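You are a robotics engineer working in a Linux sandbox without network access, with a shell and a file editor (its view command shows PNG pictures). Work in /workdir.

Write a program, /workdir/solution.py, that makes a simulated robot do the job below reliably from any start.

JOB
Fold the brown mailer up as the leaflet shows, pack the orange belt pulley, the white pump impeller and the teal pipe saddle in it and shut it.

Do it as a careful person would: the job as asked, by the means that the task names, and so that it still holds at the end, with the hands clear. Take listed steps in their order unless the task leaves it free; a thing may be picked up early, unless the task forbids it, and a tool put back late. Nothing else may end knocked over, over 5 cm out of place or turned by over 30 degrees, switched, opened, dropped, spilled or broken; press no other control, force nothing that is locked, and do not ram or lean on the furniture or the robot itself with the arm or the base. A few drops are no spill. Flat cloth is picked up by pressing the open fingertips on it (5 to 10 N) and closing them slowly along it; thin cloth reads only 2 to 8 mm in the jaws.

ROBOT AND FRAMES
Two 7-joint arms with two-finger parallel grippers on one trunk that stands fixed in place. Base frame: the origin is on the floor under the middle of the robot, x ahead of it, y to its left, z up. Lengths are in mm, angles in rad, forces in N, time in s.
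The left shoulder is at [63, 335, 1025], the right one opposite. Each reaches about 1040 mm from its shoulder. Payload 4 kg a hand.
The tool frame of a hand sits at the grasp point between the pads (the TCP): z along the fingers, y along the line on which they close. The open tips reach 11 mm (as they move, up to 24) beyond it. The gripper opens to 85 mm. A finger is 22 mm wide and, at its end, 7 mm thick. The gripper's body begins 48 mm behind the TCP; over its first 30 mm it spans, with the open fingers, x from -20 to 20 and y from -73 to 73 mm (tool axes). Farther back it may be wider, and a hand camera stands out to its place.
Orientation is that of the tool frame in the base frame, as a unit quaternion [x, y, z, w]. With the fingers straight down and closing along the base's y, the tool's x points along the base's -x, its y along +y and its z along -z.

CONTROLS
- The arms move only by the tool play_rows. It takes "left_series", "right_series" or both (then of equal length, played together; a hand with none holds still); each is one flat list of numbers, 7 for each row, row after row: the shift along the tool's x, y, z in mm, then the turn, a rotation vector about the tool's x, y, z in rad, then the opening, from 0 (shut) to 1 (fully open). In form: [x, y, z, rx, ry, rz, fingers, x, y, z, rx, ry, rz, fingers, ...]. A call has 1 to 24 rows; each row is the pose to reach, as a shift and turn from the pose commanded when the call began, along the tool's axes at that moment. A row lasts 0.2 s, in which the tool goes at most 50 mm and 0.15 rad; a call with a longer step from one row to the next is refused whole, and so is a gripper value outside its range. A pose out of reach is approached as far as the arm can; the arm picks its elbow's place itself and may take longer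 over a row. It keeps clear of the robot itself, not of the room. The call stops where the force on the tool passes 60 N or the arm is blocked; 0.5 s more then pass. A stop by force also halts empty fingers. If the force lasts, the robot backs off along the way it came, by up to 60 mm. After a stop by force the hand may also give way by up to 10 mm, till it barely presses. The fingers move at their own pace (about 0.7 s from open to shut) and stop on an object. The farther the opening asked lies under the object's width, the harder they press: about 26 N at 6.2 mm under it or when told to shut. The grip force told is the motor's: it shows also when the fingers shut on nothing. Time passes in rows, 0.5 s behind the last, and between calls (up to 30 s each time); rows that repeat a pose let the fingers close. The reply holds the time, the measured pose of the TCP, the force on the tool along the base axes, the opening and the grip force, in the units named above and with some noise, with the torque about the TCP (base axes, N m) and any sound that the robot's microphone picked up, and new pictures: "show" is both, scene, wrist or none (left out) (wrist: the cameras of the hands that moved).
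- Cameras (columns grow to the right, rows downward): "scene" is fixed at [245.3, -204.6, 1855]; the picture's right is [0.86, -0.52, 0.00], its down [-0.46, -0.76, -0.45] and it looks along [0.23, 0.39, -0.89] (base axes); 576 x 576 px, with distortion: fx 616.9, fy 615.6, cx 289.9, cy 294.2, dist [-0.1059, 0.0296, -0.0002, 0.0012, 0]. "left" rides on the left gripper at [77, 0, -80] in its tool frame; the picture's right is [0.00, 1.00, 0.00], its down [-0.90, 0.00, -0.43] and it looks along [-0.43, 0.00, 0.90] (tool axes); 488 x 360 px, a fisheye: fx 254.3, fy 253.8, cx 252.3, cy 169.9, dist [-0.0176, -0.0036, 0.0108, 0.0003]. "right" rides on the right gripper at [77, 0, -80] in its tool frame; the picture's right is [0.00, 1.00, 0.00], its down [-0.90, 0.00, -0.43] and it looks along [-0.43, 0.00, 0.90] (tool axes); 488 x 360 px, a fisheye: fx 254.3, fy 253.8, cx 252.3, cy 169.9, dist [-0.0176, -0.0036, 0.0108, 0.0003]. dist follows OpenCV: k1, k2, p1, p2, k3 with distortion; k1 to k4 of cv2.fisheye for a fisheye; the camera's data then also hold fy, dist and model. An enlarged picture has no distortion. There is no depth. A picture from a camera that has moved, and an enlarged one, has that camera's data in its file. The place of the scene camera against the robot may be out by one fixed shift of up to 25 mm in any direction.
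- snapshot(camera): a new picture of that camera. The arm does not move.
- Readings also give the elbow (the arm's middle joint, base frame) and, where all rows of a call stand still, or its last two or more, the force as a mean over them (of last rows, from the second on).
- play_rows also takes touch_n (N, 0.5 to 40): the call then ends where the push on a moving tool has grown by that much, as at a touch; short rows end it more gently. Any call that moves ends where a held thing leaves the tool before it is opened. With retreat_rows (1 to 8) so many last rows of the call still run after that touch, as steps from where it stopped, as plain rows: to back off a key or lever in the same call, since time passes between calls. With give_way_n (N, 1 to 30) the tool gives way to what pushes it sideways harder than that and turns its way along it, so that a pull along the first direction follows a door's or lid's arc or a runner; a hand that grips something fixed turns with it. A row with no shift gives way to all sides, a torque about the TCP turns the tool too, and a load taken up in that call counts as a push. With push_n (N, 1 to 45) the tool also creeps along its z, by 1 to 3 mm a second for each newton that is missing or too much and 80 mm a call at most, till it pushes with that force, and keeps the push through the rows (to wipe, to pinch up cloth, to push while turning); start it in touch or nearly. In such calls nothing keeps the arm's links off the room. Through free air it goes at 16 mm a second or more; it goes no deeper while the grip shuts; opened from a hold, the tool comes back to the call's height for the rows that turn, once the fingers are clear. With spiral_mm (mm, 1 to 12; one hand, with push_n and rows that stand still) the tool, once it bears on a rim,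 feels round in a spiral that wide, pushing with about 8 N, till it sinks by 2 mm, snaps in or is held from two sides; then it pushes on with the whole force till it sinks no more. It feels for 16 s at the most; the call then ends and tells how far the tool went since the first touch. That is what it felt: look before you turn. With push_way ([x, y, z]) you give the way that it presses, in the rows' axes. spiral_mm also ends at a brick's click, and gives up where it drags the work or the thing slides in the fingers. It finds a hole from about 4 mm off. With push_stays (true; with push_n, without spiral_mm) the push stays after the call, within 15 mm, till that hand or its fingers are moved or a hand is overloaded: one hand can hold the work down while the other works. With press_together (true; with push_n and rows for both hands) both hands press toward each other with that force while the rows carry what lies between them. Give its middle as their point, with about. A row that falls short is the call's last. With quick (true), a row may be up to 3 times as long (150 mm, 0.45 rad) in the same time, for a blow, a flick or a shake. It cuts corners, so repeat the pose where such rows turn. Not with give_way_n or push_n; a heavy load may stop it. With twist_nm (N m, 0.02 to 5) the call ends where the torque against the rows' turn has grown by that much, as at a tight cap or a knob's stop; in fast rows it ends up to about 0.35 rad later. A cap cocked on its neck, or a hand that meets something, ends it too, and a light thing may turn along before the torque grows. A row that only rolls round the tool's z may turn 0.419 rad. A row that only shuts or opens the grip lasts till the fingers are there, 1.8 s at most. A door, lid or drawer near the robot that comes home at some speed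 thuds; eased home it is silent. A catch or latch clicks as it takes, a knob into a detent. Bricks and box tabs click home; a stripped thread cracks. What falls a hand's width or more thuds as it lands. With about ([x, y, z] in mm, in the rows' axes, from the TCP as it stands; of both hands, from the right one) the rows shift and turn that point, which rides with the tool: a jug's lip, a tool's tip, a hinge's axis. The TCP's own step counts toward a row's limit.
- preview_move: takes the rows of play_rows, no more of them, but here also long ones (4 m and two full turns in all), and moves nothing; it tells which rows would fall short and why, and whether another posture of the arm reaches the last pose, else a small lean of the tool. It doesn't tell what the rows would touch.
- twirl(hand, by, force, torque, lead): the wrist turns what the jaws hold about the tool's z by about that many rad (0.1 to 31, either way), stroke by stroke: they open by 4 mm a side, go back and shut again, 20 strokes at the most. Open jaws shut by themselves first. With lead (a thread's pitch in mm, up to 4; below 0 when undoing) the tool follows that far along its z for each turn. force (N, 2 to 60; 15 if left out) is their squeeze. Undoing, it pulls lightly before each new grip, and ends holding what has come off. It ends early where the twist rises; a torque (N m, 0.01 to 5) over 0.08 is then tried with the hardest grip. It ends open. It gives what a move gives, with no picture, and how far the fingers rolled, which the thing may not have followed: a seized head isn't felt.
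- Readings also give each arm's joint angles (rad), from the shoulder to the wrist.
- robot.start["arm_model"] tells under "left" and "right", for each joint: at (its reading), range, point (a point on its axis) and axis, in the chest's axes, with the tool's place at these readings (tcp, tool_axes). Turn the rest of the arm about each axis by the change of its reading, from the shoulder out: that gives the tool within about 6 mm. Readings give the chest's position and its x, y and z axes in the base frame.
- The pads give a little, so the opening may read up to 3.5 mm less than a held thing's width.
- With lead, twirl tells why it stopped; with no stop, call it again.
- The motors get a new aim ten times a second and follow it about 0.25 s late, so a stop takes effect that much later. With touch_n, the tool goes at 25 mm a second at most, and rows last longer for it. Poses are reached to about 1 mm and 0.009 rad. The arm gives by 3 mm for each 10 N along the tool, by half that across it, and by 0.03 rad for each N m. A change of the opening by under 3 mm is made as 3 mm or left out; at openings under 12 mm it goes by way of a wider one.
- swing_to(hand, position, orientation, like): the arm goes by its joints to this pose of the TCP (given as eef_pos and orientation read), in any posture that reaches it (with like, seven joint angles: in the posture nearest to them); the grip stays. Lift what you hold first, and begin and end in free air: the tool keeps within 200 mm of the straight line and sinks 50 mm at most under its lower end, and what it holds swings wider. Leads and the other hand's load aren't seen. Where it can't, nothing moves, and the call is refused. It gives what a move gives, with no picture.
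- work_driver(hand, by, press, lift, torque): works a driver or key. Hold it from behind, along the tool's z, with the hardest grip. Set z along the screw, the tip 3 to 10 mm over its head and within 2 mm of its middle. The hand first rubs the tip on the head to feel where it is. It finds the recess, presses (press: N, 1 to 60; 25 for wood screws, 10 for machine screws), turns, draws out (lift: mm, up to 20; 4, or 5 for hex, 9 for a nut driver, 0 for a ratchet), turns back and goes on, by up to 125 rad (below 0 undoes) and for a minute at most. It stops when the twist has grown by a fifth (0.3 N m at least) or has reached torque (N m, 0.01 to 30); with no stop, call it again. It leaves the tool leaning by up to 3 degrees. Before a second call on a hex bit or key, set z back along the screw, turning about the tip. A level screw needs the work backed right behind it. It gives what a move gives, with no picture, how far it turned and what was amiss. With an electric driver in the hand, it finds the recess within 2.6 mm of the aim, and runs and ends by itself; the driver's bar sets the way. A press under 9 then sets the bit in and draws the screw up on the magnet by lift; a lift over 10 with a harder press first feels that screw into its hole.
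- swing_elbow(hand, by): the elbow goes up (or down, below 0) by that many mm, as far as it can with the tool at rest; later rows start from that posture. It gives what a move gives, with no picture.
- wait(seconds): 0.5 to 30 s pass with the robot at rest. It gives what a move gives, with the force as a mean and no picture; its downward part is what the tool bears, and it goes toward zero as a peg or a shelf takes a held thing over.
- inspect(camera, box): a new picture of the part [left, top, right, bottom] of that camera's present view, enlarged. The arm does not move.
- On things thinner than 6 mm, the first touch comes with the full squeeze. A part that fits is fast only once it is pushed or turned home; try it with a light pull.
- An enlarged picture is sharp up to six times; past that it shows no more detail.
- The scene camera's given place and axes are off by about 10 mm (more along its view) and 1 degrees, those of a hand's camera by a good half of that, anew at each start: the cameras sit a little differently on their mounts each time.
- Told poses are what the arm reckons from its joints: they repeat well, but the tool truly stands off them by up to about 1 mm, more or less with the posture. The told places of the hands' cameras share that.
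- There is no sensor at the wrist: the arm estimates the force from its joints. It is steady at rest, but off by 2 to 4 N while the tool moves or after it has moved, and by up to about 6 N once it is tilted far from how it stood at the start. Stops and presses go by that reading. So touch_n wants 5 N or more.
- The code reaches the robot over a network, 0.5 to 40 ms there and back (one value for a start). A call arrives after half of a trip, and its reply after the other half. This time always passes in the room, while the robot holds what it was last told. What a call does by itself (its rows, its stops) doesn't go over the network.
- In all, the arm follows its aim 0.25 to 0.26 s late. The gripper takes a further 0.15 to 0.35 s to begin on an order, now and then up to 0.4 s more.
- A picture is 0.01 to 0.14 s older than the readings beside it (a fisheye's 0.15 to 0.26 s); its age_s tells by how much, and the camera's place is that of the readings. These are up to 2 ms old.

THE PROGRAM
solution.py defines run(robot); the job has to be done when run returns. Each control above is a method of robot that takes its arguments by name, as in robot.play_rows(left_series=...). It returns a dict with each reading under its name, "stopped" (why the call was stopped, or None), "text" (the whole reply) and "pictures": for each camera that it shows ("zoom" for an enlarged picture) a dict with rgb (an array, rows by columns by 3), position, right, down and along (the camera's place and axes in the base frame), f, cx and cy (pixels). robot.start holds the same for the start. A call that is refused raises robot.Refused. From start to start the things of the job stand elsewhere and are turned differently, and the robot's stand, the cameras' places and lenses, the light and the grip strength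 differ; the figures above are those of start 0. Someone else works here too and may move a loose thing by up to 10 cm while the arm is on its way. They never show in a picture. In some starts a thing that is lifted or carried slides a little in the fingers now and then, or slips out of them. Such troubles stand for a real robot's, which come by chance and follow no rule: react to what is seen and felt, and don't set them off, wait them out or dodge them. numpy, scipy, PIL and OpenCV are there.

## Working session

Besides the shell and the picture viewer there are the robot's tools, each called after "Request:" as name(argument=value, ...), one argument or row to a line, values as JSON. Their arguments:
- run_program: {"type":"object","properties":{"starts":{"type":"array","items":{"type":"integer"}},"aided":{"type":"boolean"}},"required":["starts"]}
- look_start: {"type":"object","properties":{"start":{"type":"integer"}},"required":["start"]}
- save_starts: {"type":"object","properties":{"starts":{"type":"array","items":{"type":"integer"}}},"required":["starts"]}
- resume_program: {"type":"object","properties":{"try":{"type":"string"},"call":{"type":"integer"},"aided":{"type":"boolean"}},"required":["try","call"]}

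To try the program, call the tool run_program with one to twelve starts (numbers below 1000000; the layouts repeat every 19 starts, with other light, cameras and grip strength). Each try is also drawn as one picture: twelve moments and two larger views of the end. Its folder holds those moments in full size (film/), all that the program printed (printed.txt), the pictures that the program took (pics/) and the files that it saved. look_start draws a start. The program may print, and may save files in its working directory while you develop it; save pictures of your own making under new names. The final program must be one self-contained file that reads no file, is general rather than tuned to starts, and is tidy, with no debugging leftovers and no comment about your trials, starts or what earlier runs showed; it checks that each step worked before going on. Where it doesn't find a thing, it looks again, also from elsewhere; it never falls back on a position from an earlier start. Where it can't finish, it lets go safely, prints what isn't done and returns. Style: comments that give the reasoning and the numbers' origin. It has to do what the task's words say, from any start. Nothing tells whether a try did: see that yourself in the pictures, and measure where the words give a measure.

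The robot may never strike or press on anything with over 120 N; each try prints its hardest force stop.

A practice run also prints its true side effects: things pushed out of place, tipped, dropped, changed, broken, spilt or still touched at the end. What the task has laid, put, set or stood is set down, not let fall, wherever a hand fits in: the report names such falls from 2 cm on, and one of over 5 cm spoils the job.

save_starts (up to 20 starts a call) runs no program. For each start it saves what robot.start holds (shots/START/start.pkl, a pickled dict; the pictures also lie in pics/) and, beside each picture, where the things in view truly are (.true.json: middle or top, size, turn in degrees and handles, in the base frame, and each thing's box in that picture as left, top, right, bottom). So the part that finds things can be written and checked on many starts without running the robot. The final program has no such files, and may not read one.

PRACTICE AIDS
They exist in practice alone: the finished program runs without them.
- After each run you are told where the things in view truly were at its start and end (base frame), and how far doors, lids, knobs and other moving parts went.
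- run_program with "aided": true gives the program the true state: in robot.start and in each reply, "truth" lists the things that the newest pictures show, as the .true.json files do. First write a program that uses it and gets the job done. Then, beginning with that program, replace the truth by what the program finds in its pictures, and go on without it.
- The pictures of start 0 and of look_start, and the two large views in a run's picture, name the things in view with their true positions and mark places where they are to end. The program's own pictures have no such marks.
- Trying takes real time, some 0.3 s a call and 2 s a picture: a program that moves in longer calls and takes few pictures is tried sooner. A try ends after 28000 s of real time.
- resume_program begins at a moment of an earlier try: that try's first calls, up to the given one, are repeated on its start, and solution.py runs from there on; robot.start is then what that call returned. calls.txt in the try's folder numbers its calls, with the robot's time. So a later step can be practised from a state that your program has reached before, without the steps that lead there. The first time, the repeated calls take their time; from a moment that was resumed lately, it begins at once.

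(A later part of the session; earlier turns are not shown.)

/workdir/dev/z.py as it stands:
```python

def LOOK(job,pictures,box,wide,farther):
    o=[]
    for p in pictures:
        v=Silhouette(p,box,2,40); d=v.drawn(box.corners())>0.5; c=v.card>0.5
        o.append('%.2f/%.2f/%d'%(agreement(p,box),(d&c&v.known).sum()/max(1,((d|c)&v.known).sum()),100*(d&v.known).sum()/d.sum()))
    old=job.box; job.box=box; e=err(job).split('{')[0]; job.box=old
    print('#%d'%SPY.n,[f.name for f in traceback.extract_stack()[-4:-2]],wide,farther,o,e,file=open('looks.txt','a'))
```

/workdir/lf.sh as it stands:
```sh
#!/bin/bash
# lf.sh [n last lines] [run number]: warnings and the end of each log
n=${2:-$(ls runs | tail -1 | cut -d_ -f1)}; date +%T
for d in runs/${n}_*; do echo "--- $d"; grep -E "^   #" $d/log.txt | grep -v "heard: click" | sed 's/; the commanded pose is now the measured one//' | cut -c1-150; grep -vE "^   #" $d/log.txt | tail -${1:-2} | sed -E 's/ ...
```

Request:
run_program(
  starts=[57,58,59,45,46,47],
  aided=true,
)

```text
start 57: the program ran to its end; ended at 824 s after 357 calls; force stops 0; side effects: none; picture: runs/075_start57/film.png
truly, at the start (base frame, mm): brown mailer middle [462.0, 342.0, 741.0], turned -118.0 degrees; orange belt pulley middle [661.0, -88.0, 752.0], turned 99.0 degrees; brown mailer inside top [466.0, 340.0, 743.0], turned -118.0 degrees; white pump impeller middle [592.0, -99.0, 752.0], turned 99.0 degrees; teal pipe saddle middle [524.0, -110.0, 752.0], turned 99.0 degrees; brown mailer left outer wall middle [519.0, 450.0, 741.0], turned to -0.0 degrees (shut 90.0, open 0.0); brown mailer left front ear middle [437.0, 476.0, 741.0], turned to -0.0 degrees (shut 90.0, open 0.0); brown mailer front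 wall middle [387.0, 381.0, 741.0], turned to 0.0 degrees (shut 90.0, open 0.0); brown mailer left wall top middle [536.0, 484.0, 741.0], turned to -0.0 degrees (shut 90.0, open 0.0); brown mailer left back ear middle [586.0, 398.0, 741.0], turned to 0.0 degrees (shut 90.0, open 0.0); brown mailer back wall middle [538.0, 302.0, 741.0], turned to -0.0 degrees (shut 90.0, open 0.0); brown mailer left inner wall middle [553.0, 516.0, 741.0], turned to -0.0 degrees (shut 90.0, open 0.0); brown mailer right front ear middle [338.0, 285.0, 741.0], turned to -0.0 degrees (shut 90.0, open 0.0); brown mailer right outer wall middle [406.0, 233.0, 741.0], turned to -0.0 degrees (shut 90.0, open 0.0); brown mailer left lid wing middle [659.0, 354.0, 741.0], turned to 0.0 degrees (shut 90.0, open 0.0); brown mailer right back ear middle [487.0, 207.0, 741.0], turned to 0.0 degrees (shut 90.0, open 0.0)
truly, at the end (base frame, mm): brown mailer middle [482.0, 120.0, 741.0], turned -91.0 degrees; orange belt pulley middle [497.0, 82.0, 751.0], turned 158.0 degrees; brown mailer inside top [486.0, 120.0, 743.0], turned -91.0 degrees; teal pipe saddle middle [464.0, 121.0, 751.0], turned -91.0 degrees; brown mailer left wall top middle [483.0, 205.0, 809.0], turned to 93.1 degrees (shut 90.0, open 0.0); brown mailer left lid wing middle [485.0, 197.0, 782.0], turned to 89.2 degrees (shut 90.0, open 0.0); brown mailer left outer wall middle [483.0, 209.0, 776.0], turned to 89.6 degrees (shut 90.0, open 0.0); brown mailer left inner wall middle [483.0, 202.0, 776.0], turned to 86.3 degrees (shut 90.0, open 0.0); brown mailer lid middle [482.0, 120.0, 807.0], turned to 91.5 degrees (shut 90.0, open 0.0); brown mailer right wall top middle [480.0, 35.0, 809.0], turned to 91.3 degrees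 (shut 90.0, open 0.0); brown mailer front wall middle [430.0, 121.0, 775.0], turned to 89.3 degrees (shut 90.0, open 0.0); brown mailer tuck flap middle [433.0, 121.0, 775.0], turned to 88.1 degrees (shut 90.0, open 0.0); brown mailer right lid wing middle [482.0, 43.0, 782.0], turned to 89.1 degrees (shut 90.0, open 0.0); brown mailer right inner wall middle [480.0, 39.0, 776.0], turned to 88.1 degrees (shut 90.0, open 0.0); brown mailer back wall middle [533.0, 119.0, 776.0], turned to 91.0 degrees (shut 90.0, open 0.0); brown mailer right outer wall middle [480.0, 32.0, 776.0], turned to 89.6 degrees (shut 90.0, open 0.0)
truly, parts that move: brown mailer left outer wall turns from 90 (shut) to 0 (open) degrees: -0 at the start, -0.3 to 90.4 on the way, 89.6 at the end; brown mailer left front ear turns from 90 (shut) to 0 (open) degrees: -0 at the start, -0 to 154.6 on the way, 89.4 at the end; brown mailer front wall turns from 90 (shut) to 0 (open) degrees: 0 at the start, -15.8 to 91.8 on the way, 89.3 at the end; brown mailer left wall top turns from 90 (shut) to 0 (open) degrees: -0 at the start, -0 to 99.4 on the way, 93.1 at the end; brown mailer left back ear turns from 90 (shut) to 0 (open) degrees: 0 at the start, -48.1 to 158.5 on the way, 89.5 at the end; brown mailer back wall turns from 90 (shut) to 0 (open) degrees: -0 at the start, -2.7 to 153.6 on the way, 91 at the end; brown mailer left inner wall turns from 90 (shut) to 0 (open) degrees: -0 at the start, -0 to 99.6 on the way, 86.3 at the end; brown mailer right front ear turns from 90 (shut) to 0 (open) degrees: -0 at the start, -0 to 155.8 on the way, 89.4 at the end

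start 58: the program ran to its end; ended at 790 s after 354 calls; force stops 0; side effects: none; picture: runs/075_start58/film.png
truly, at the start (base frame, mm): brown mailer middle [349.0, 47.0, 741.0], turned -96.0 degrees; orange belt pulley middle [374.0, -289.0, 752.0], turned -56.0 degrees; brown mailer inside top [353.0, 47.0, 743.0], turned -96.0 degrees; white pump impeller middle [431.0, -249.0, 752.0], turned -56.0 degrees; teal pipe saddle middle [489.0, -210.0, 752.0], turned -56.0 degrees; grey order tray middle [431.0, -249.0, 744.0], turned -56.0 degrees; brown mailer left back ear middle [444.0, 145.0, 741.0], turned to 0.0 degrees (shut 90.0, open 0.0); brown mailer back wall middle [434.0, 38.0, 741.0], turned to -0.0 degrees (shut 90.0, open 0.0); brown mailer left lid wing middle [528.0, 130.0, 741.0], turned to 0.0 degrees (shut 90.0, open 0.0); brown mailer lid middle [517.0, 29.0, 741.0], turned to -0.0 degrees (shut 90.0, open 0.0); brown mailer left outer wall middle [362.0, 169.0, 741.0], turned to -0.0 degrees (shut 90.0, open 0.0); brown mailer left wall top middle [366.0, 206.0, 741.0], turned to -0.0 degrees (shut 90.0, open 0.0); brown mailer left inner wall middle [370.0, 242.0, 741.0], turned to -0.0 degrees (shut 90.0, open 0.0); brown mailer tuck flap middle [597.0, 20.0, 741.0], turned to -0.0 degrees (shut 90.0, open 0.0); brown mailer right back ear middle [420.0, -69.0, 741.0], turned to 0.0 degrees (shut 90.0, open 0.0); brown mailer left front ear middle [277.0, 163.0, 741.0], turned to -0.0 degrees (shut 90.0, open 0.0)
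truly, at the end (base frame, mm): brown mailer middle [483.0, 118.0, 741.0], turned -91.0 degrees; orange belt pulley middle [498.0, 76.0, 751.0], turned -32.0 degrees; brown mailer inside top [487.0, 118.0, 743.0], turned -91.0 degrees; teal pipe saddle middle [467.0, 119.0, 751.0], turned -92.0 degrees; brown mailer left wall top middle [485.0, 203.0, 809.0], turned to 92.9 degrees (shut 90.0, open 0.0); brown mailer left lid wing middle [487.0, 195.0, 782.0], turned to 89.6 degrees (shut 90.0, open 0.0); brown mailer left outer wall middle [485.0, 206.0, 776.0], turned to 89.6 degrees (shut 90.0, open 0.0); brown mailer left inner wall middle [485.0, 199.0, 776.0], turned to 86.4 degrees (shut 90.0, open 0.0); brown mailer lid middle [484.0, 118.0, 807.0], turned to 91.5 degrees (shut 90.0, open 0.0); brown mailer right wall top middle [482.0, 32.0, 810.0], turned to 90.2 degrees (shut 90.0, open 0.0); brown mailer front wall middle [431.0, 119.0, 775.0], turned to 89.3 degrees (shut 90.0, open 0.0); brown mailer tuck flap middle [434.0, 119.0, 774.0], turned to 88.1 degrees (shut 90.0, open 0.0); brown mailer right lid wing middle [484.0, 40.0, 782.0], turned to 89.1 degrees (shut 90.0, open 0.0); brown mailer right inner wall middle [482.0, 36.0, 776.0], turned to 89.2 degrees (shut 90.0, open 0.0); brown mailer back wall middle [534.0, 117.0, 776.0], turned to 91.1 degrees (shut 90.0, open 0.0); brown mailer right outer wall middle [482.0, 29.0, 776.0], turned to 89.6 degrees (shut 90.0, open 0.0)
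truly, parts that move: brown mailer left back ear turns from 90 (shut) to 0 (open) degrees: 0 at the start, -44.3 to 156.3 on the way, 89.5 at the end; brown mailer back wall turns from 90 (shut) to 0 (open) degrees: -0 at the start, -0 to 152.6 on the way, 91.1 at the end; brown mailer left lid wing turns from 90 (shut) to 0 (open) degrees: 0 at the start, 0 to 154 on the way, 89.6 at the end; brown mailer lid turns from 90 (shut) to 0 (open) degrees: -0 at the start, -28.7 to 91.5 on the way, 91.5 at the end; brown mailer left outer wall turns from 90 (shut) to 0 (open) degrees: -0 at the start, -0 to 90.4 on the way, 89.6 at the end; brown mailer left wall top turns from 90 (shut) to 0 (open) degrees: -0 at the start, -0 to 99.3 on the way, 92.9 at the end; brown mailer left inner wall turns from 90 (shut) to 0 (open) degrees: -0 at the start, -0 to 110.1 on the way, 86.4 at the end; brown mailer tuck flap turns from 90 (shut) to 0 (open) degrees: -0 at the start, -2.8 to 123.5 on the way, 88.1 at the end

start 59: the program ran to its end; ended at 222 s after 103 calls; force stops 0; side effects: parcel front is still touched; parcel flap is still touched; picture: runs/075_start59/film.png
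truly, at the start (base frame, mm): brown mailer middle [477.0, 189.0, 741.0], turned -72.0 degrees; orange belt pulley middle [555.0, -273.0, 752.0], turned -44.0 degrees; brown mailer inside top [481.0, 190.0, 743.0], turned -72.0 degrees; white pump impeller middle [604.0, -223.0, 752.0], turned -44.0 degrees; teal pipe saddle middle [652.0, -173.0, 752.0], turned -44.0 degrees; brown mailer back wall middle [559.0, 216.0, 741.0], turned to -0.0 degrees (shut 90.0, open 0.0); brown mailer left back ear middle [523.0, 317.0, 741.0], turned to 0.0 degrees (shut 90.0, open 0.0); brown mailer front wall middle [396.0, 162.0, 741.0], turned to 0.0 degrees (shut 90.0, open 0.0); brown mailer left outer wall middle [439.0, 305.0, 741.0], turned to -0.0 degrees (shut 90.0, open 0.0); brown mailer right back ear middle [591.0, 113.0, 741.0], turned to 0.0 degrees (shut 90.0, open 0.0); brown mailer right outer wall middle [516.0, 72.0, 741.0], turned to -0.0 degrees (shut 90.0, open 0.0); brown mailer lid middle [638.0, 242.0, 741.0], turned to -0.0 degrees (shut 90.0, open 0.0); brown mailer left front ear middle [364.0, 264.0, 741.0], turned to -0.0 degrees (shut 90.0, open 0.0); brown mailer left wall top middle [427.0, 340.0, 741.0], turned to -0.0 degrees (shut 90.0, open 0.0); brown mailer right front ear middle [431.0, 60.0, 741.0], turned to -0.0 degrees (shut 90.0, open 0.0); brown mailer left lid wing middle [605.0, 339.0, 741.0], turned to 0.0 degrees (shut 90.0, open 0.0)
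truly, at the end (base frame, mm): brown mailer middle [313.0, 160.0, 726.0], turned -90.0 degrees; orange belt pulley middle [555.0, -273.0, 752.0], turned -44.0 degrees; brown mailer inside top [310.0, 160.0, 723.0], turned -90.0 degrees; white pump impeller middle [604.0, -223.0, 752.0], turned -44.0 degrees; teal pipe saddle middle [652.0, -173.0, 752.0], turned -44.0 degrees; brown mailer tuck flap middle [399.0, 161.0, 792.0], turned to -6.2 degrees (shut 90.0, open 0.0); brown mailer front wall middle [372.0, 161.0, 775.0], turned to -52.2 degrees (shut 90.0, open 0.0); brown mailer right front ear middle [372.0, 53.0, 775.0], turned to 0.0 degrees (shut 90.0, open 0.0); brown mailer lid middle [354.0, 160.0, 725.0], turned to 79.9 degrees (shut 90.0, open 0.0); brown mailer right outer wall middle [313.0, 38.0, 728.0], turned to -2.7 degrees (shut 90.0, open 0.0); brown mailer back wall middle [297.0, 160.0, 696.0], turned to 138.3 degrees (shut 90.0, open 0.0); brown mailer left front ear middle [371.0, 268.0, 774.0], turned to 0.0 degrees (shut 90.0, open 0.0); brown mailer right back ear middle [294.0, 53.0, 694.0], turned to -6.2 degrees (shut 90.0, open 0.0); brown mailer right wall top middle [312.0, 1.0, 729.0], turned to -0.1 degrees (shut 90.0, open 0.0); brown mailer left lid wing middle [354.0, 262.0, 725.0], turned to -0.1 degrees (shut 90.0, open 0.0); brown mailer left outer wall middle [312.0, 283.0, 727.0], turned to -2.3 degrees (shut 90.0, open 0.0)
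truly, parts that move: brown mailer back wall turns from 90 (shut) to 0 (open) degrees: -0 at the start, -2.2 to 140.2 on the way, 138.3 at the end; brown mailer left back ear turns from 90 (shut) to 0 (open) degrees: 0 at the start, 0 to 0 on the way, 0 at the end; brown mailer front wall turns from 90 (shut) to 0 (open) degrees: 0 at the start, -52.2 to 66.8 on the way, -52.2 at the end; brown mailer left outer wall turns from 90 (shut) to 0 (open) degrees: -0 at the start, -2.3 to 0.1 on the way, -2.3 at the end; brown mailer right back ear turns from 90 (shut) to 0 (open) degrees: 0 at the start, -8.2 to 0.9 on the way, -6.2 at the end; brown mailer right outer wall turns from 90 (shut) to 0 (open) degrees: -0 at the start, -2.8 to 1 on the way, -2.7 at the end; brown mailer lid turns from 90 (shut) to 0 (open) degrees: -0 at the start, -0.8 to 79.9 on the way, 79.9 at the end; brown mailer left front ear turns from 90 (shut) to 0 (open) degrees: -0 at the start, -0 to -0 on the way, 0 at the end

start 45: the program ran to its end; ended at 207 s after 91 calls; force stops 0; side effects: parcel front is still touched; parcel flap is still touched; picture: runs/075_start45/film.png
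truly, at the start (base frame, mm): brown mailer middle [454.0, 176.0, 741.0], turned -84.0 degrees; orange belt pulley middle [704.0, -168.0, 752.0], turned 92.0 degrees; brown mailer inside top [458.0, 176.0, 743.0], turned -84.0 degrees; white pump impeller middle [634.0, -171.0, 752.0], turned 92.0 degrees; teal pipe saddle middle [565.0, -173.0, 752.0], turned 92.0 degrees; brown mailer back wall middle [539.0, 185.0, 741.0], turned to -0.0 degrees (shut 90.0, open 0.0); brown mailer right back ear middle [549.0, 77.0, 741.0], turned to 0.0 degrees (shut 90.0, open 0.0); brown mailer lid middle [622.0, 193.0, 741.0], turned to -0.0 degrees (shut 90.0, open 0.0); brown mailer right outer wall middle [467.0, 54.0, 741.0], turned to -0.0 degrees (shut 90.0, open 0.0); brown mailer left back ear middle [526.0, 291.0, 741.0], turned to 0.0 degrees (shut 90.0, open 0.0); brown mailer right lid wing middle [632.0, 92.0, 741.0], turned to 0.0 degrees (shut 90.0, open 0.0); brown mailer front wall middle [369.0, 167.0, 741.0], turned to -0.0 degrees (shut 90.0, open 0.0); brown mailer right wall top middle [470.0, 17.0, 741.0], turned to -0.0 degrees (shut 90.0, open 0.0); brown mailer left outer wall middle [441.0, 297.0, 741.0], turned to -0.0 degrees (shut 90.0, open 0.0); brown mailer left lid wing middle [611.0, 295.0, 741.0], turned to 0.0 degrees (shut 90.0, open 0.0); brown mailer right front ear middle [381.0, 60.0, 741.0], turned to -0.0 degrees (shut 90.0, open 0.0)
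truly, at the end (base frame, mm): brown mailer middle [311.0, 162.0, 729.0], turned -90.0 degrees; orange belt pulley middle [704.0, -168.0, 752.0], turned 92.0 degrees; brown mailer inside top [308.0, 162.0, 727.0], turned -90.0 degrees; white pump impeller middle [634.0, -171.0, 752.0], turned 92.0 degrees; teal pipe saddle middle [565.0, -173.0, 752.0], turned 92.0 degrees; brown mailer tuck flap middle [403.0, 161.0, 787.0], turned to -7.2 degrees (shut 90.0, open 0.0); brown mailer front wall middle [375.0, 161.0, 774.0], turned to -50.9 degrees (shut 90.0, open 0.0); brown mailer right front ear middle [373.0, 53.0, 772.0], turned to 0.0 degrees (shut 90.0, open 0.0); brown mailer lid middle [352.0, 162.0, 725.0], turned to 80.4 degrees (shut 90.0, open 0.0); brown mailer right outer wall middle [310.0, 39.0, 728.0], turned to -0.6 degrees (shut 90.0, open 0.0); brown mailer left front ear middle [375.0, 269.0, 774.0], turned to 0.0 degrees (shut 90.0, open 0.0); brown mailer right back ear middle [289.0, 55.0, 698.0], turned to -5.3 degrees (shut 90.0, open 0.0); brown mailer left lid wing middle [353.0, 264.0, 726.0], turned to -0.0 degrees (shut 90.0, open 0.0); brown mailer right inner wall middle [310.0, -34.0, 728.0], turned to -0.0 degrees (shut 90.0, open 0.0); brown mailer left outer wall middle [312.0, 284.0, 731.0], turned to -0.3 degrees (shut 90.0, open 0.0); brown mailer left back ear middle [291.0, 270.0, 700.0], turned to -5.3 degrees (shut 90.0, open 0.0)
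truly, parts that move: brown mailer back wall turns from 90 (shut) to 0 (open) degrees: -0 at the start, -3 to 139 on the way, 137.7 at the end; brown mailer right back ear turns from 90 (shut) to 0 (open) degrees: 0 at the start, -7.4 to 0.4 on the way, -5.3 at the end; brown mailer lid turns from 90 (shut) to 0 (open) degrees: -0 at the start, -1.2 to 80.4 on the way, 80.4 at the end; brown mailer right outer wall turns from 90 (shut) to 0 (open) degrees: -0 at the start, -0.6 to 0.5 on the way, -0.6 at the end; brown mailer left back ear turns from 90 (shut) to 0 (open) degrees: 0 at the start, -5.3 to 0.3 on the way, -5.3 at the end; brown mailer right lid wing turns from 90 (shut) to 0 (open) degrees: 0 at the start, 0 to 0.3 on the way, 0.1 at the end; brown mailer front wall turns from 90 (shut) to 0 (open) degrees: -0 at the start, -50.9 to 67.1 on the way, -50.9 at the end; brown mailer right wall top turns from 90 (shut) to 0 (open) degrees: -0 at the start, -0.1 to -0 on the way, -0.1 at the end

start 46: the program ran to its end; ended at 788 s after 354 calls; force stops 0; side effects: none; picture: runs/075_start46/film.png
truly, at the start (base frame, mm): brown mailer middle [390.0, 113.0, 741.0], turned -48.0 degrees; orange belt pulley middle [398.0, -281.0, 752.0], turned 48.0 degrees; brown mailer inside top [393.0, 116.0, 743.0], turned -48.0 degrees; white pump impeller middle [346.0, -234.0, 752.0], turned 48.0 degrees; teal pipe saddle middle [295.0, -187.0, 752.0], turned 48.0 degrees; brown mailer right back ear middle [525.0, 90.0, 741.0], turned to 0.0 degrees (shut 90.0, open 0.0); brown mailer right lid wing middle [584.0, 151.0, 741.0], turned to 0.0 degrees (shut 90.0, open 0.0); brown mailer back wall middle [453.0, 171.0, 741.0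], turned to -0.0 degrees (shut 90.0, open 0.0); brown mailer lid middle [515.0, 227.0, 741.0], turned to -0.0 degrees (shut 90.0, open 0.0); brown mailer right outer wall middle [472.0, 22.0, 741.0], turned to -0.0 degrees (shut 90.0, open 0.0); brown mailer right wall top middle [498.0, -5.0, 741.0], turned to -0.0 degrees (shut 90.0, open 0.0); brown mailer tuck flap middle [575.0, 281.0, 741.0], turned to -0.0 degrees (shut 90.0, open 0.0); brown mailer right inner wall middle [522.0, -32.0, 741.0], turned to -0.0 degrees (shut 90.0, open 0.0); brown mailer left lid wing middle [446.0, 302.0, 741.0], turned to 0.0 degrees (shut 90.0, open 0.0); brown mailer left back ear middle [380.0, 249.0, 741.0], turned to 0.0 degrees (shut 90.0, open 0.0); brown mailer right front ear middle [400.0, -23.0, 741.0], turned to -0.0 degrees (shut 90.0, open 0.0)
truly, at the end (base frame, mm): brown mailer middle [483.0, 119.0, 741.0], turned -90.0 degrees; orange belt pulley middle [499.0, 78.0, 751.0], turned 76.0 degrees; brown mailer inside top [487.0, 119.0, 743.0], turned -90.0 degrees; teal pipe saddle middle [460.0, 120.0, 751.0], turned 90.0 degrees; brown mailer left wall top middle [484.0, 204.0, 809.0], turned to 93.0 degrees (shut 90.0, open 0.0); brown mailer left lid wing middle [485.0, 196.0, 783.0], turned to 89.1 degrees (shut 90.0, open 0.0); brown mailer left outer wall middle [484.0, 208.0, 776.0], turned to 89.6 degrees (shut 90.0, open 0.0); brown mailer left inner wall middle [484.0, 200.0, 776.0], turned to 86.4 degrees (shut 90.0, open 0.0); brown mailer lid middle [484.0, 119.0, 808.0], turned to 91.0 degrees (shut 90.0, open 0.0); brown mailer right wall top middle [483.0, 34.0, 810.0], turned to 90.3 degrees (shut 90.0, open 0.0); brown mailer tuck flap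 middle [434.0, 119.0, 775.0], turned to 88.6 degrees (shut 90.0, open 0.0); brown mailer front wall middle [431.0, 119.0, 775.0], turned to 89.2 degrees (shut 90.0, open 0.0); brown mailer right lid wing middle [485.0, 42.0, 783.0], turned to 89.1 degrees (shut 90.0, open 0.0); brown mailer right inner wall middle [483.0, 38.0, 776.0], turned to 89.1 degrees (shut 90.0, open 0.0); brown mailer back wall middle [534.0, 119.0, 776.0], turned to 91.1 degrees (shut 90.0, open 0.0); brown mailer right outer wall middle [483.0, 31.0, 776.0], turned to 89.6 degrees (shut 90.0, open 0.0)
truly, parts that move: brown mailer right back ear turns from 90 (shut) to 0 (open) degrees: 0 at the start, -49.3 to 156 on the way, 89.4 at the end; brown mailer right lid wing turns from 90 (shut) to 0 (open) degrees: 0 at the start, -9.1 to 150.2 on the way, 89.1 at the end; brown mailer back wall turns from 90 (shut) to 0 (open) degrees: -0 at the start, -0 to 153.9 on the way, 91.1 at the end; brown mailer lid turns from 90 (shut) to 0 (open) degrees: -0 at the start, -30.6 to 91 on the way, 91 at the end; brown mailer right outer wall turns from 90 (shut) to 0 (open) degrees: -0 at the start, -0.1 to 90.4 on the way, 89.6 at the end; brown mailer right wall top turns from 90 (shut) to 0 (open) degrees: -0 at the start, -0 to 98.3 on the way, 90.3 at the end; brown mailer tuck flap turns from 90 (shut) to 0 (open) degrees: -0 at the start, -2 to 123.3 on the way, 88.6 at the end; brown mailer right inner wall turns from 90 (shut) to 0 (open) degrees: -0 at the start, -0 to 108.8 on the way, 89.1 at the end

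start 47: the program ran to its end; ended at 823 s after 366 calls; force stops 0; side effects: none; picture: runs/075_start47/film.png
truly, at the start (base frame, mm): brown mailer middle [430.0, 184.0, 741.0], turned -43.0 degrees; orange belt pulley middle [416.0, -165.0, 752.0], turned 5.0 degrees; brown mailer inside top [433.0, 187.0, 743.0], turned -43.0 degrees; white pump impeller middle [410.0, -95.0, 752.0], turned 5.0 degrees; teal pipe saddle middle [403.0, -26.0, 752.0], turned 5.0 degrees; brown mailer left lid wing middle [471.0, 377.0, 741.0], turned to 0.0 degrees (shut 90.0, open 0.0); brown mailer lid middle [546.0, 307.0, 741.0], turned to -0.0 degrees (shut 90.0, open 0.0); brown mailer left back ear middle [409.0, 319.0, 741.0], turned to 0.0 degrees (shut 90.0, open 0.0); brown mailer back wall middle [488.0, 246.0, 741.0], turned to -0.0 degrees (shut 90.0, open 0.0); grey order tray middle [410.0, -95.0, 744.0], turned 5.0 degrees; brown mailer tuck flap middle [600.0, 366.0, 741.0], turned to -0.0 degrees (shut 90.0, open 0.0); brown mailer left outer wall middle [340.0, 267.0, 741.0], turned to -0.0 degrees (shut 90.0, open 0.0); brown mailer right lid wing middle [620.0, 237.0, 741.0], turned to 0.0 degrees (shut 90.0, open 0.0); brown mailer left wall top middle [313.0, 293.0, 741.0], turned to -0.0 degrees (shut 90.0, open 0.0); brown mailer right back ear middle [566.0, 171.0, 741.0], turned to 0.0 degrees (shut 90.0, open 0.0); brown mailer right front ear middle [451.0, 49.0, 741.0], turned to -0.0 degrees (shut 90.0, open 0.0)
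truly, at the end (base frame, mm): brown mailer middle [484.0, 159.0, 741.0], turned -91.0 degrees; orange belt pulley middle [500.0, 120.0, 751.0], turned 35.0 degrees; brown mailer inside top [488.0, 159.0, 743.0], turned -91.0 degrees; teal pipe saddle middle [459.0, 158.0, 751.0], turned 88.0 degrees; brown mailer left wall top middle [485.0, 244.0, 809.0], turned to 93.1 degrees (shut 90.0, open 0.0); brown mailer left lid wing middle [487.0, 236.0, 782.0], turned to 89.2 degrees (shut 90.0, open 0.0); brown mailer left outer wall middle [485.0, 247.0, 776.0], turned to 89.6 degrees (shut 90.0, open 0.0); brown mailer left inner wall middle [485.0, 240.0, 776.0], turned to 86.3 degrees (shut 90.0, open 0.0); brown mailer lid middle [484.0, 159.0, 807.0], turned to 91.5 degrees (shut 90.0, open 0.0); brown mailer right wall top middle [483.0, 74.0, 809.0], turned to 91.2 degrees (shut 90.0, open 0.0); brown mailer front wall middle [432.0, 159.0, 775.0], turned to 89.3 degrees (shut 90.0, open 0.0); brown mailer tuck flap middle [435.0, 159.0, 774.0], turned to 88.1 degrees (shut 90.0, open 0.0); brown mailer right lid wing middle [485.0, 82.0, 782.0], turned to 89.6 degrees (shut 90.0, open 0.0); brown mailer right inner wall middle [483.0, 77.0, 776.0], turned to 88.2 degrees (shut 90.0, open 0.0); brown mailer back wall middle [535.0, 158.0, 776.0], turned to 91.1 degrees (shut 90.0, open 0.0); brown mailer right outer wall middle [483.0, 70.0, 776.0], turned to 89.6 degrees (shut 90.0, open 0.0)
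truly, parts that move: brown mailer left lid wing turns from 90 (shut) to 0 (open) degrees: 0 at the start, 0 to 152.4 on the way, 89.2 at the end; brown mailer lid turns from 90 (shut) to 0 (open) degrees: -0 at the start, -29.6 to 91.5 on the way, 91.5 at the end; brown mailer left back ear turns from 90 (shut) to 0 (open) degrees: 0 at the start, -48.1 to 154 on the way, 89.5 at the end; brown mailer back wall turns from 90 (shut) to 0 (open) degrees: -0 at the start, -0 to 153.5 on the way, 91.1 at the end; brown mailer tuck flap turns from 90 (shut) to 0 (open) degrees: -0 at the start, -1.9 to 124.3 on the way, 88.1 at the end; brown mailer left outer wall turns from 90 (shut) to 0 (open) degrees: -0 at the start, -0.4 to 90.3 on the way, 89.6 at the end; brown mailer right lid wing turns from 90 (shut) to 0 (open) degrees: 0 at the start, -11.2 to 152.9 on the way, 89.6 at the end; brown mailer left wall top turns from 90 (shut) to 0 (open) degrees: -0 at the start, -0 to 98.7 on the way, 93.1 at the end
```

```bash
cd /workdir && ./lf.sh 2
```

```text
06:22:49
--- runs/075_start45
#91 FAILED | front=-51 back=138 lid=80 tuck=-7 rbe=-5 | [311, 162, 729] -90 165 | R[33,72,42] f[-3,-15,8] g12 L[-216,149,286] f[2,1,0] g0 | hh142 q0.43l6 el1267 sw42,42
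Trouble('the mailer does not look as it should') drive:1614 overbend_back_wall:1049 peek:757 look:787
--- runs/075_start46
#352 pressed | front=89 back~90 lid=91 tuck=89 rfe~89 rbe~89 rw=89 ro~90 rt=90 ri~89 lfe=90 lbe=90 lw=89 lo=90 lt=93 li=86 | [483, 119, 741] -90 0 | R[12,-34,69] f[1,1,4] g56 L[-94,1,68] f[-1,-4,30] g0 | hh34 q0.62l4 el1297 sw-12,16
#354 == shut_lid 33s err [0.0, -0.5, -0.1] -1.1 {'right top': 3} | front=89 back~90 lid=91 tuck=89 rfe~89 rbe~89 rw=89 ro~90 rt=90 ri~89 lfe=90 lbe=90 lw=89 lo=90 lt=93 li=86 | [483, 119, 741] -90 0 | R[12,-35,210] f[0,0,-1] g56 L[-122,-4,170] f[0,-2,-1] g0 | hh34 q0.62l4 el1305 sw-13,14
--- runs/075_start47
   #96 margin 0.01 ['overbend_back_wall', 'peek', 'ready']
   #109 margin 0.01 ['fold_ears', 'peek', 'ready']
   #185 margin -0.00 ['curl_side', 'peek', 'ready']
#364 pressed | front=89 back~90 lid=92 tuck=88 rfe~89 rbe~89 rw=90 ro~90 rt=91 ri~88 lfe=90 lbe=90 lw=89 lo=90 lt=93 li=86 | [484, 159, 741] -91 0 | R[13,-35,68] f[2,3,2] g57 L[-94,1,67] f[0,-2,28] g0 | hh36 q0.64l4 el1274 sw-15,26
#366 == shut_lid 32s err [1.0, -1.2, -0.6] -0.3 {} | front=89 back~90 lid=92 tuck=88 rfe~89 rbe~89 rw=90 ro~90 rt=91 ri~88 lfe=90 lbe=90 lw=89 lo=90 lt=93 li=86 | [484, 159, 741] -91 0 | R[12,-36,211] f[-1,1,1] g56 L[-122,-4,169] f[0,-2,-2] g0 | hh36 q0.57r6 el1282 sw-15,25
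--- runs/075_start57
   #209 margin 0.11 ['drive', 'pack', 'aim_at']
#355 pressed | front=89 back~90 lid=92 tuck=88 rfe~89 rbe~89 rw=89 ro~90 rt=91 ri~87 lfe=90 lbe=90 lw=89 lo=90 lt=93 li=86 | [482, 120, 741] -91 0 | R[12,-34,68] f[1,1,2] g57 L[-96,2,67] f[-3,-2,28] g0 | hh35 q0.63l4 el1296 sw-12,16
#357 == shut_lid 35s err [-0.5, -1.2, -0.2] -1.4 {} | front=89 back~90 lid=92 tuck=88 rfe~89 rbe~89 rw=89 ro~90 rt=91 ri~87 lfe=89 lbe=90 lw=89 lo=90 lt=93 li=86 | [482, 120, 741] -91 0 | R[11,-35,210] f[-1,0,0] g56 L[-123,-3,169] f[-1,1,-2] g0 | hh35 q0.63l4 el1304 sw-13,14
--- runs/075_start58
#352 pressed | front=89 back~90 lid=92 tuck=88 rfe~90 rbe~89 rw=89 ro~90 rt=90 ri~88 lfe=90 lbe=90 lw=90 lo=90 lt=93 li=86 | [484, 118, 741] -91 0 | R[11,-35,68] f[1,1,5] g56 L[-95,1,67] f[0,-3,24] g0 | hh34 q0.63l4 el1297 sw-12,16
#354 == shut_lid 35s err [-0.4, 0.9, -0.0] -1.5 {'right top': 3} | front=89 back~90 lid=92 tuck=88 rfe~90 rbe~89 rw=89 ro~90 rt=90 ri~88 lfe=90 lbe=90 lw=90 lo=90 lt=93 li=86 | [483, 118, 741] -91 0 | R[11,-34,211] f[1,1,0] g56 L[-124,-2,170] f[3,-1,-3] g0 | hh35 q0.63l4 el1306 sw-13,13
--- runs/075_start59
#103 FAILED | front=-52 back=138 lid=80 tuck=-6 rbe=-6 ro=-3 | [313, 160, 726] -90 160 | R[28,64,43] f[2,-21,9] g9 L[-218,147,287] f[2,-1,-1] g0 | hh139 q0.43l6 el1280 sw36,41
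Trouble('the mailer does not look as it should') drive:1614 overbend_back_wall:1049 peek:757 look:787
```

```bash
cd /workdir && ls src dev && wc -l src/*.py dev/drv.py dev/z.py && cat mk2.sh lf.sh lg.sh
```

```text
dev:
aid.py
cam.py
drv.py
e1.py
e10.py
e11.py
e12.py
e13.py
e14.py
e15.py
e16.py
e17.py
e18.py
e19.py
e2.py
e20.py
e21.py
e22.py
e23.py
e24.py
e3.py
e4.py
e5.py
e6.py
e7.py
e8.py
e9.py
geo.py
kin.py
lib0.py
load.py
model.py
oldhands.py
p0.py
pk.py
s1.py
t1.py
t10.py
t11.py
t12.py
t13.py
t14.py
t15.py
t16.py
t17.py
t18.py
t19.py
t2.py
t20.py
t21.py
t22.py
t23.py
t3.py
t4.py
t5.py
t6.py
t7.py
t8.py
t9.py
x0.py
z.py

src:
a_base.py
b_mailer.py
c_arms.py
d_eyes.py
f_job.py
g_walls.py
h_sides.py
i_pack.py
j_lid.py
   42 src/a_base.py
  120 src/b_mailer.py
  265 src/c_arms.py
  288 src/d_eyes.py
  137 src/f_job.py
  156 src/g_walls.py
  213 src/h_sides.py
  130 src/i_pack.py
  102 src/j_lid.py
   46 dev/drv.py
    8 dev/z.py
 1507 total
#!/bin/bash
# usage: mk2.sh "python list of stages" ["('057_start3',call)"]
(cat src/[a-y]_*.py dev/model.py dev/geo.py dev/aid.py dev/drv.py dev/z.py; echo "def run(robot): drive(robot,$1,${2:-None})") > solution.py; python3 -m py_compile solution.py
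#!/bin/bash
# lf.sh [n last lines] [run number]: warnings and the end of each log
n=${2:-$(ls runs | tail -1 | cut -d_ -f1)}; date +%T
for d in runs/${n}_*; do echo "--- $d"; grep -E "^   #" $d/log.txt | grep -v "heard: click" | sed 's/; the commanded pose is now the measured one//' | cut -c1-150; grep -vE "^   #" $d/log.txt | tail -${1:-2} | sed -E 's/ d\[[-0-9,]*\]//g' | cut -c1-340;  head -c 400 $d/printed.txt 2>/dev/null; done
#!/bin/bash
# lg.sh [s|a] [grep pattern]: logs of the newest run (all its starts)
n=$(ls runs | tail -1 | cut -d_ -f1); date +%T
for d in runs/${n}_*; do echo "--- $d"
if [ "$1" = s ]; then sed -E 's/ (rfe|rbe|lfe|lbe|ro|lo|rt|lt|ri|li)[=~][0-9]+//g' $d/log.txt; else cat $d/log.txt; fi | grep -E "${2:-.}" | cut -c1-330; head -c 600 $d/printed.txt 2>/dev/null; done
```

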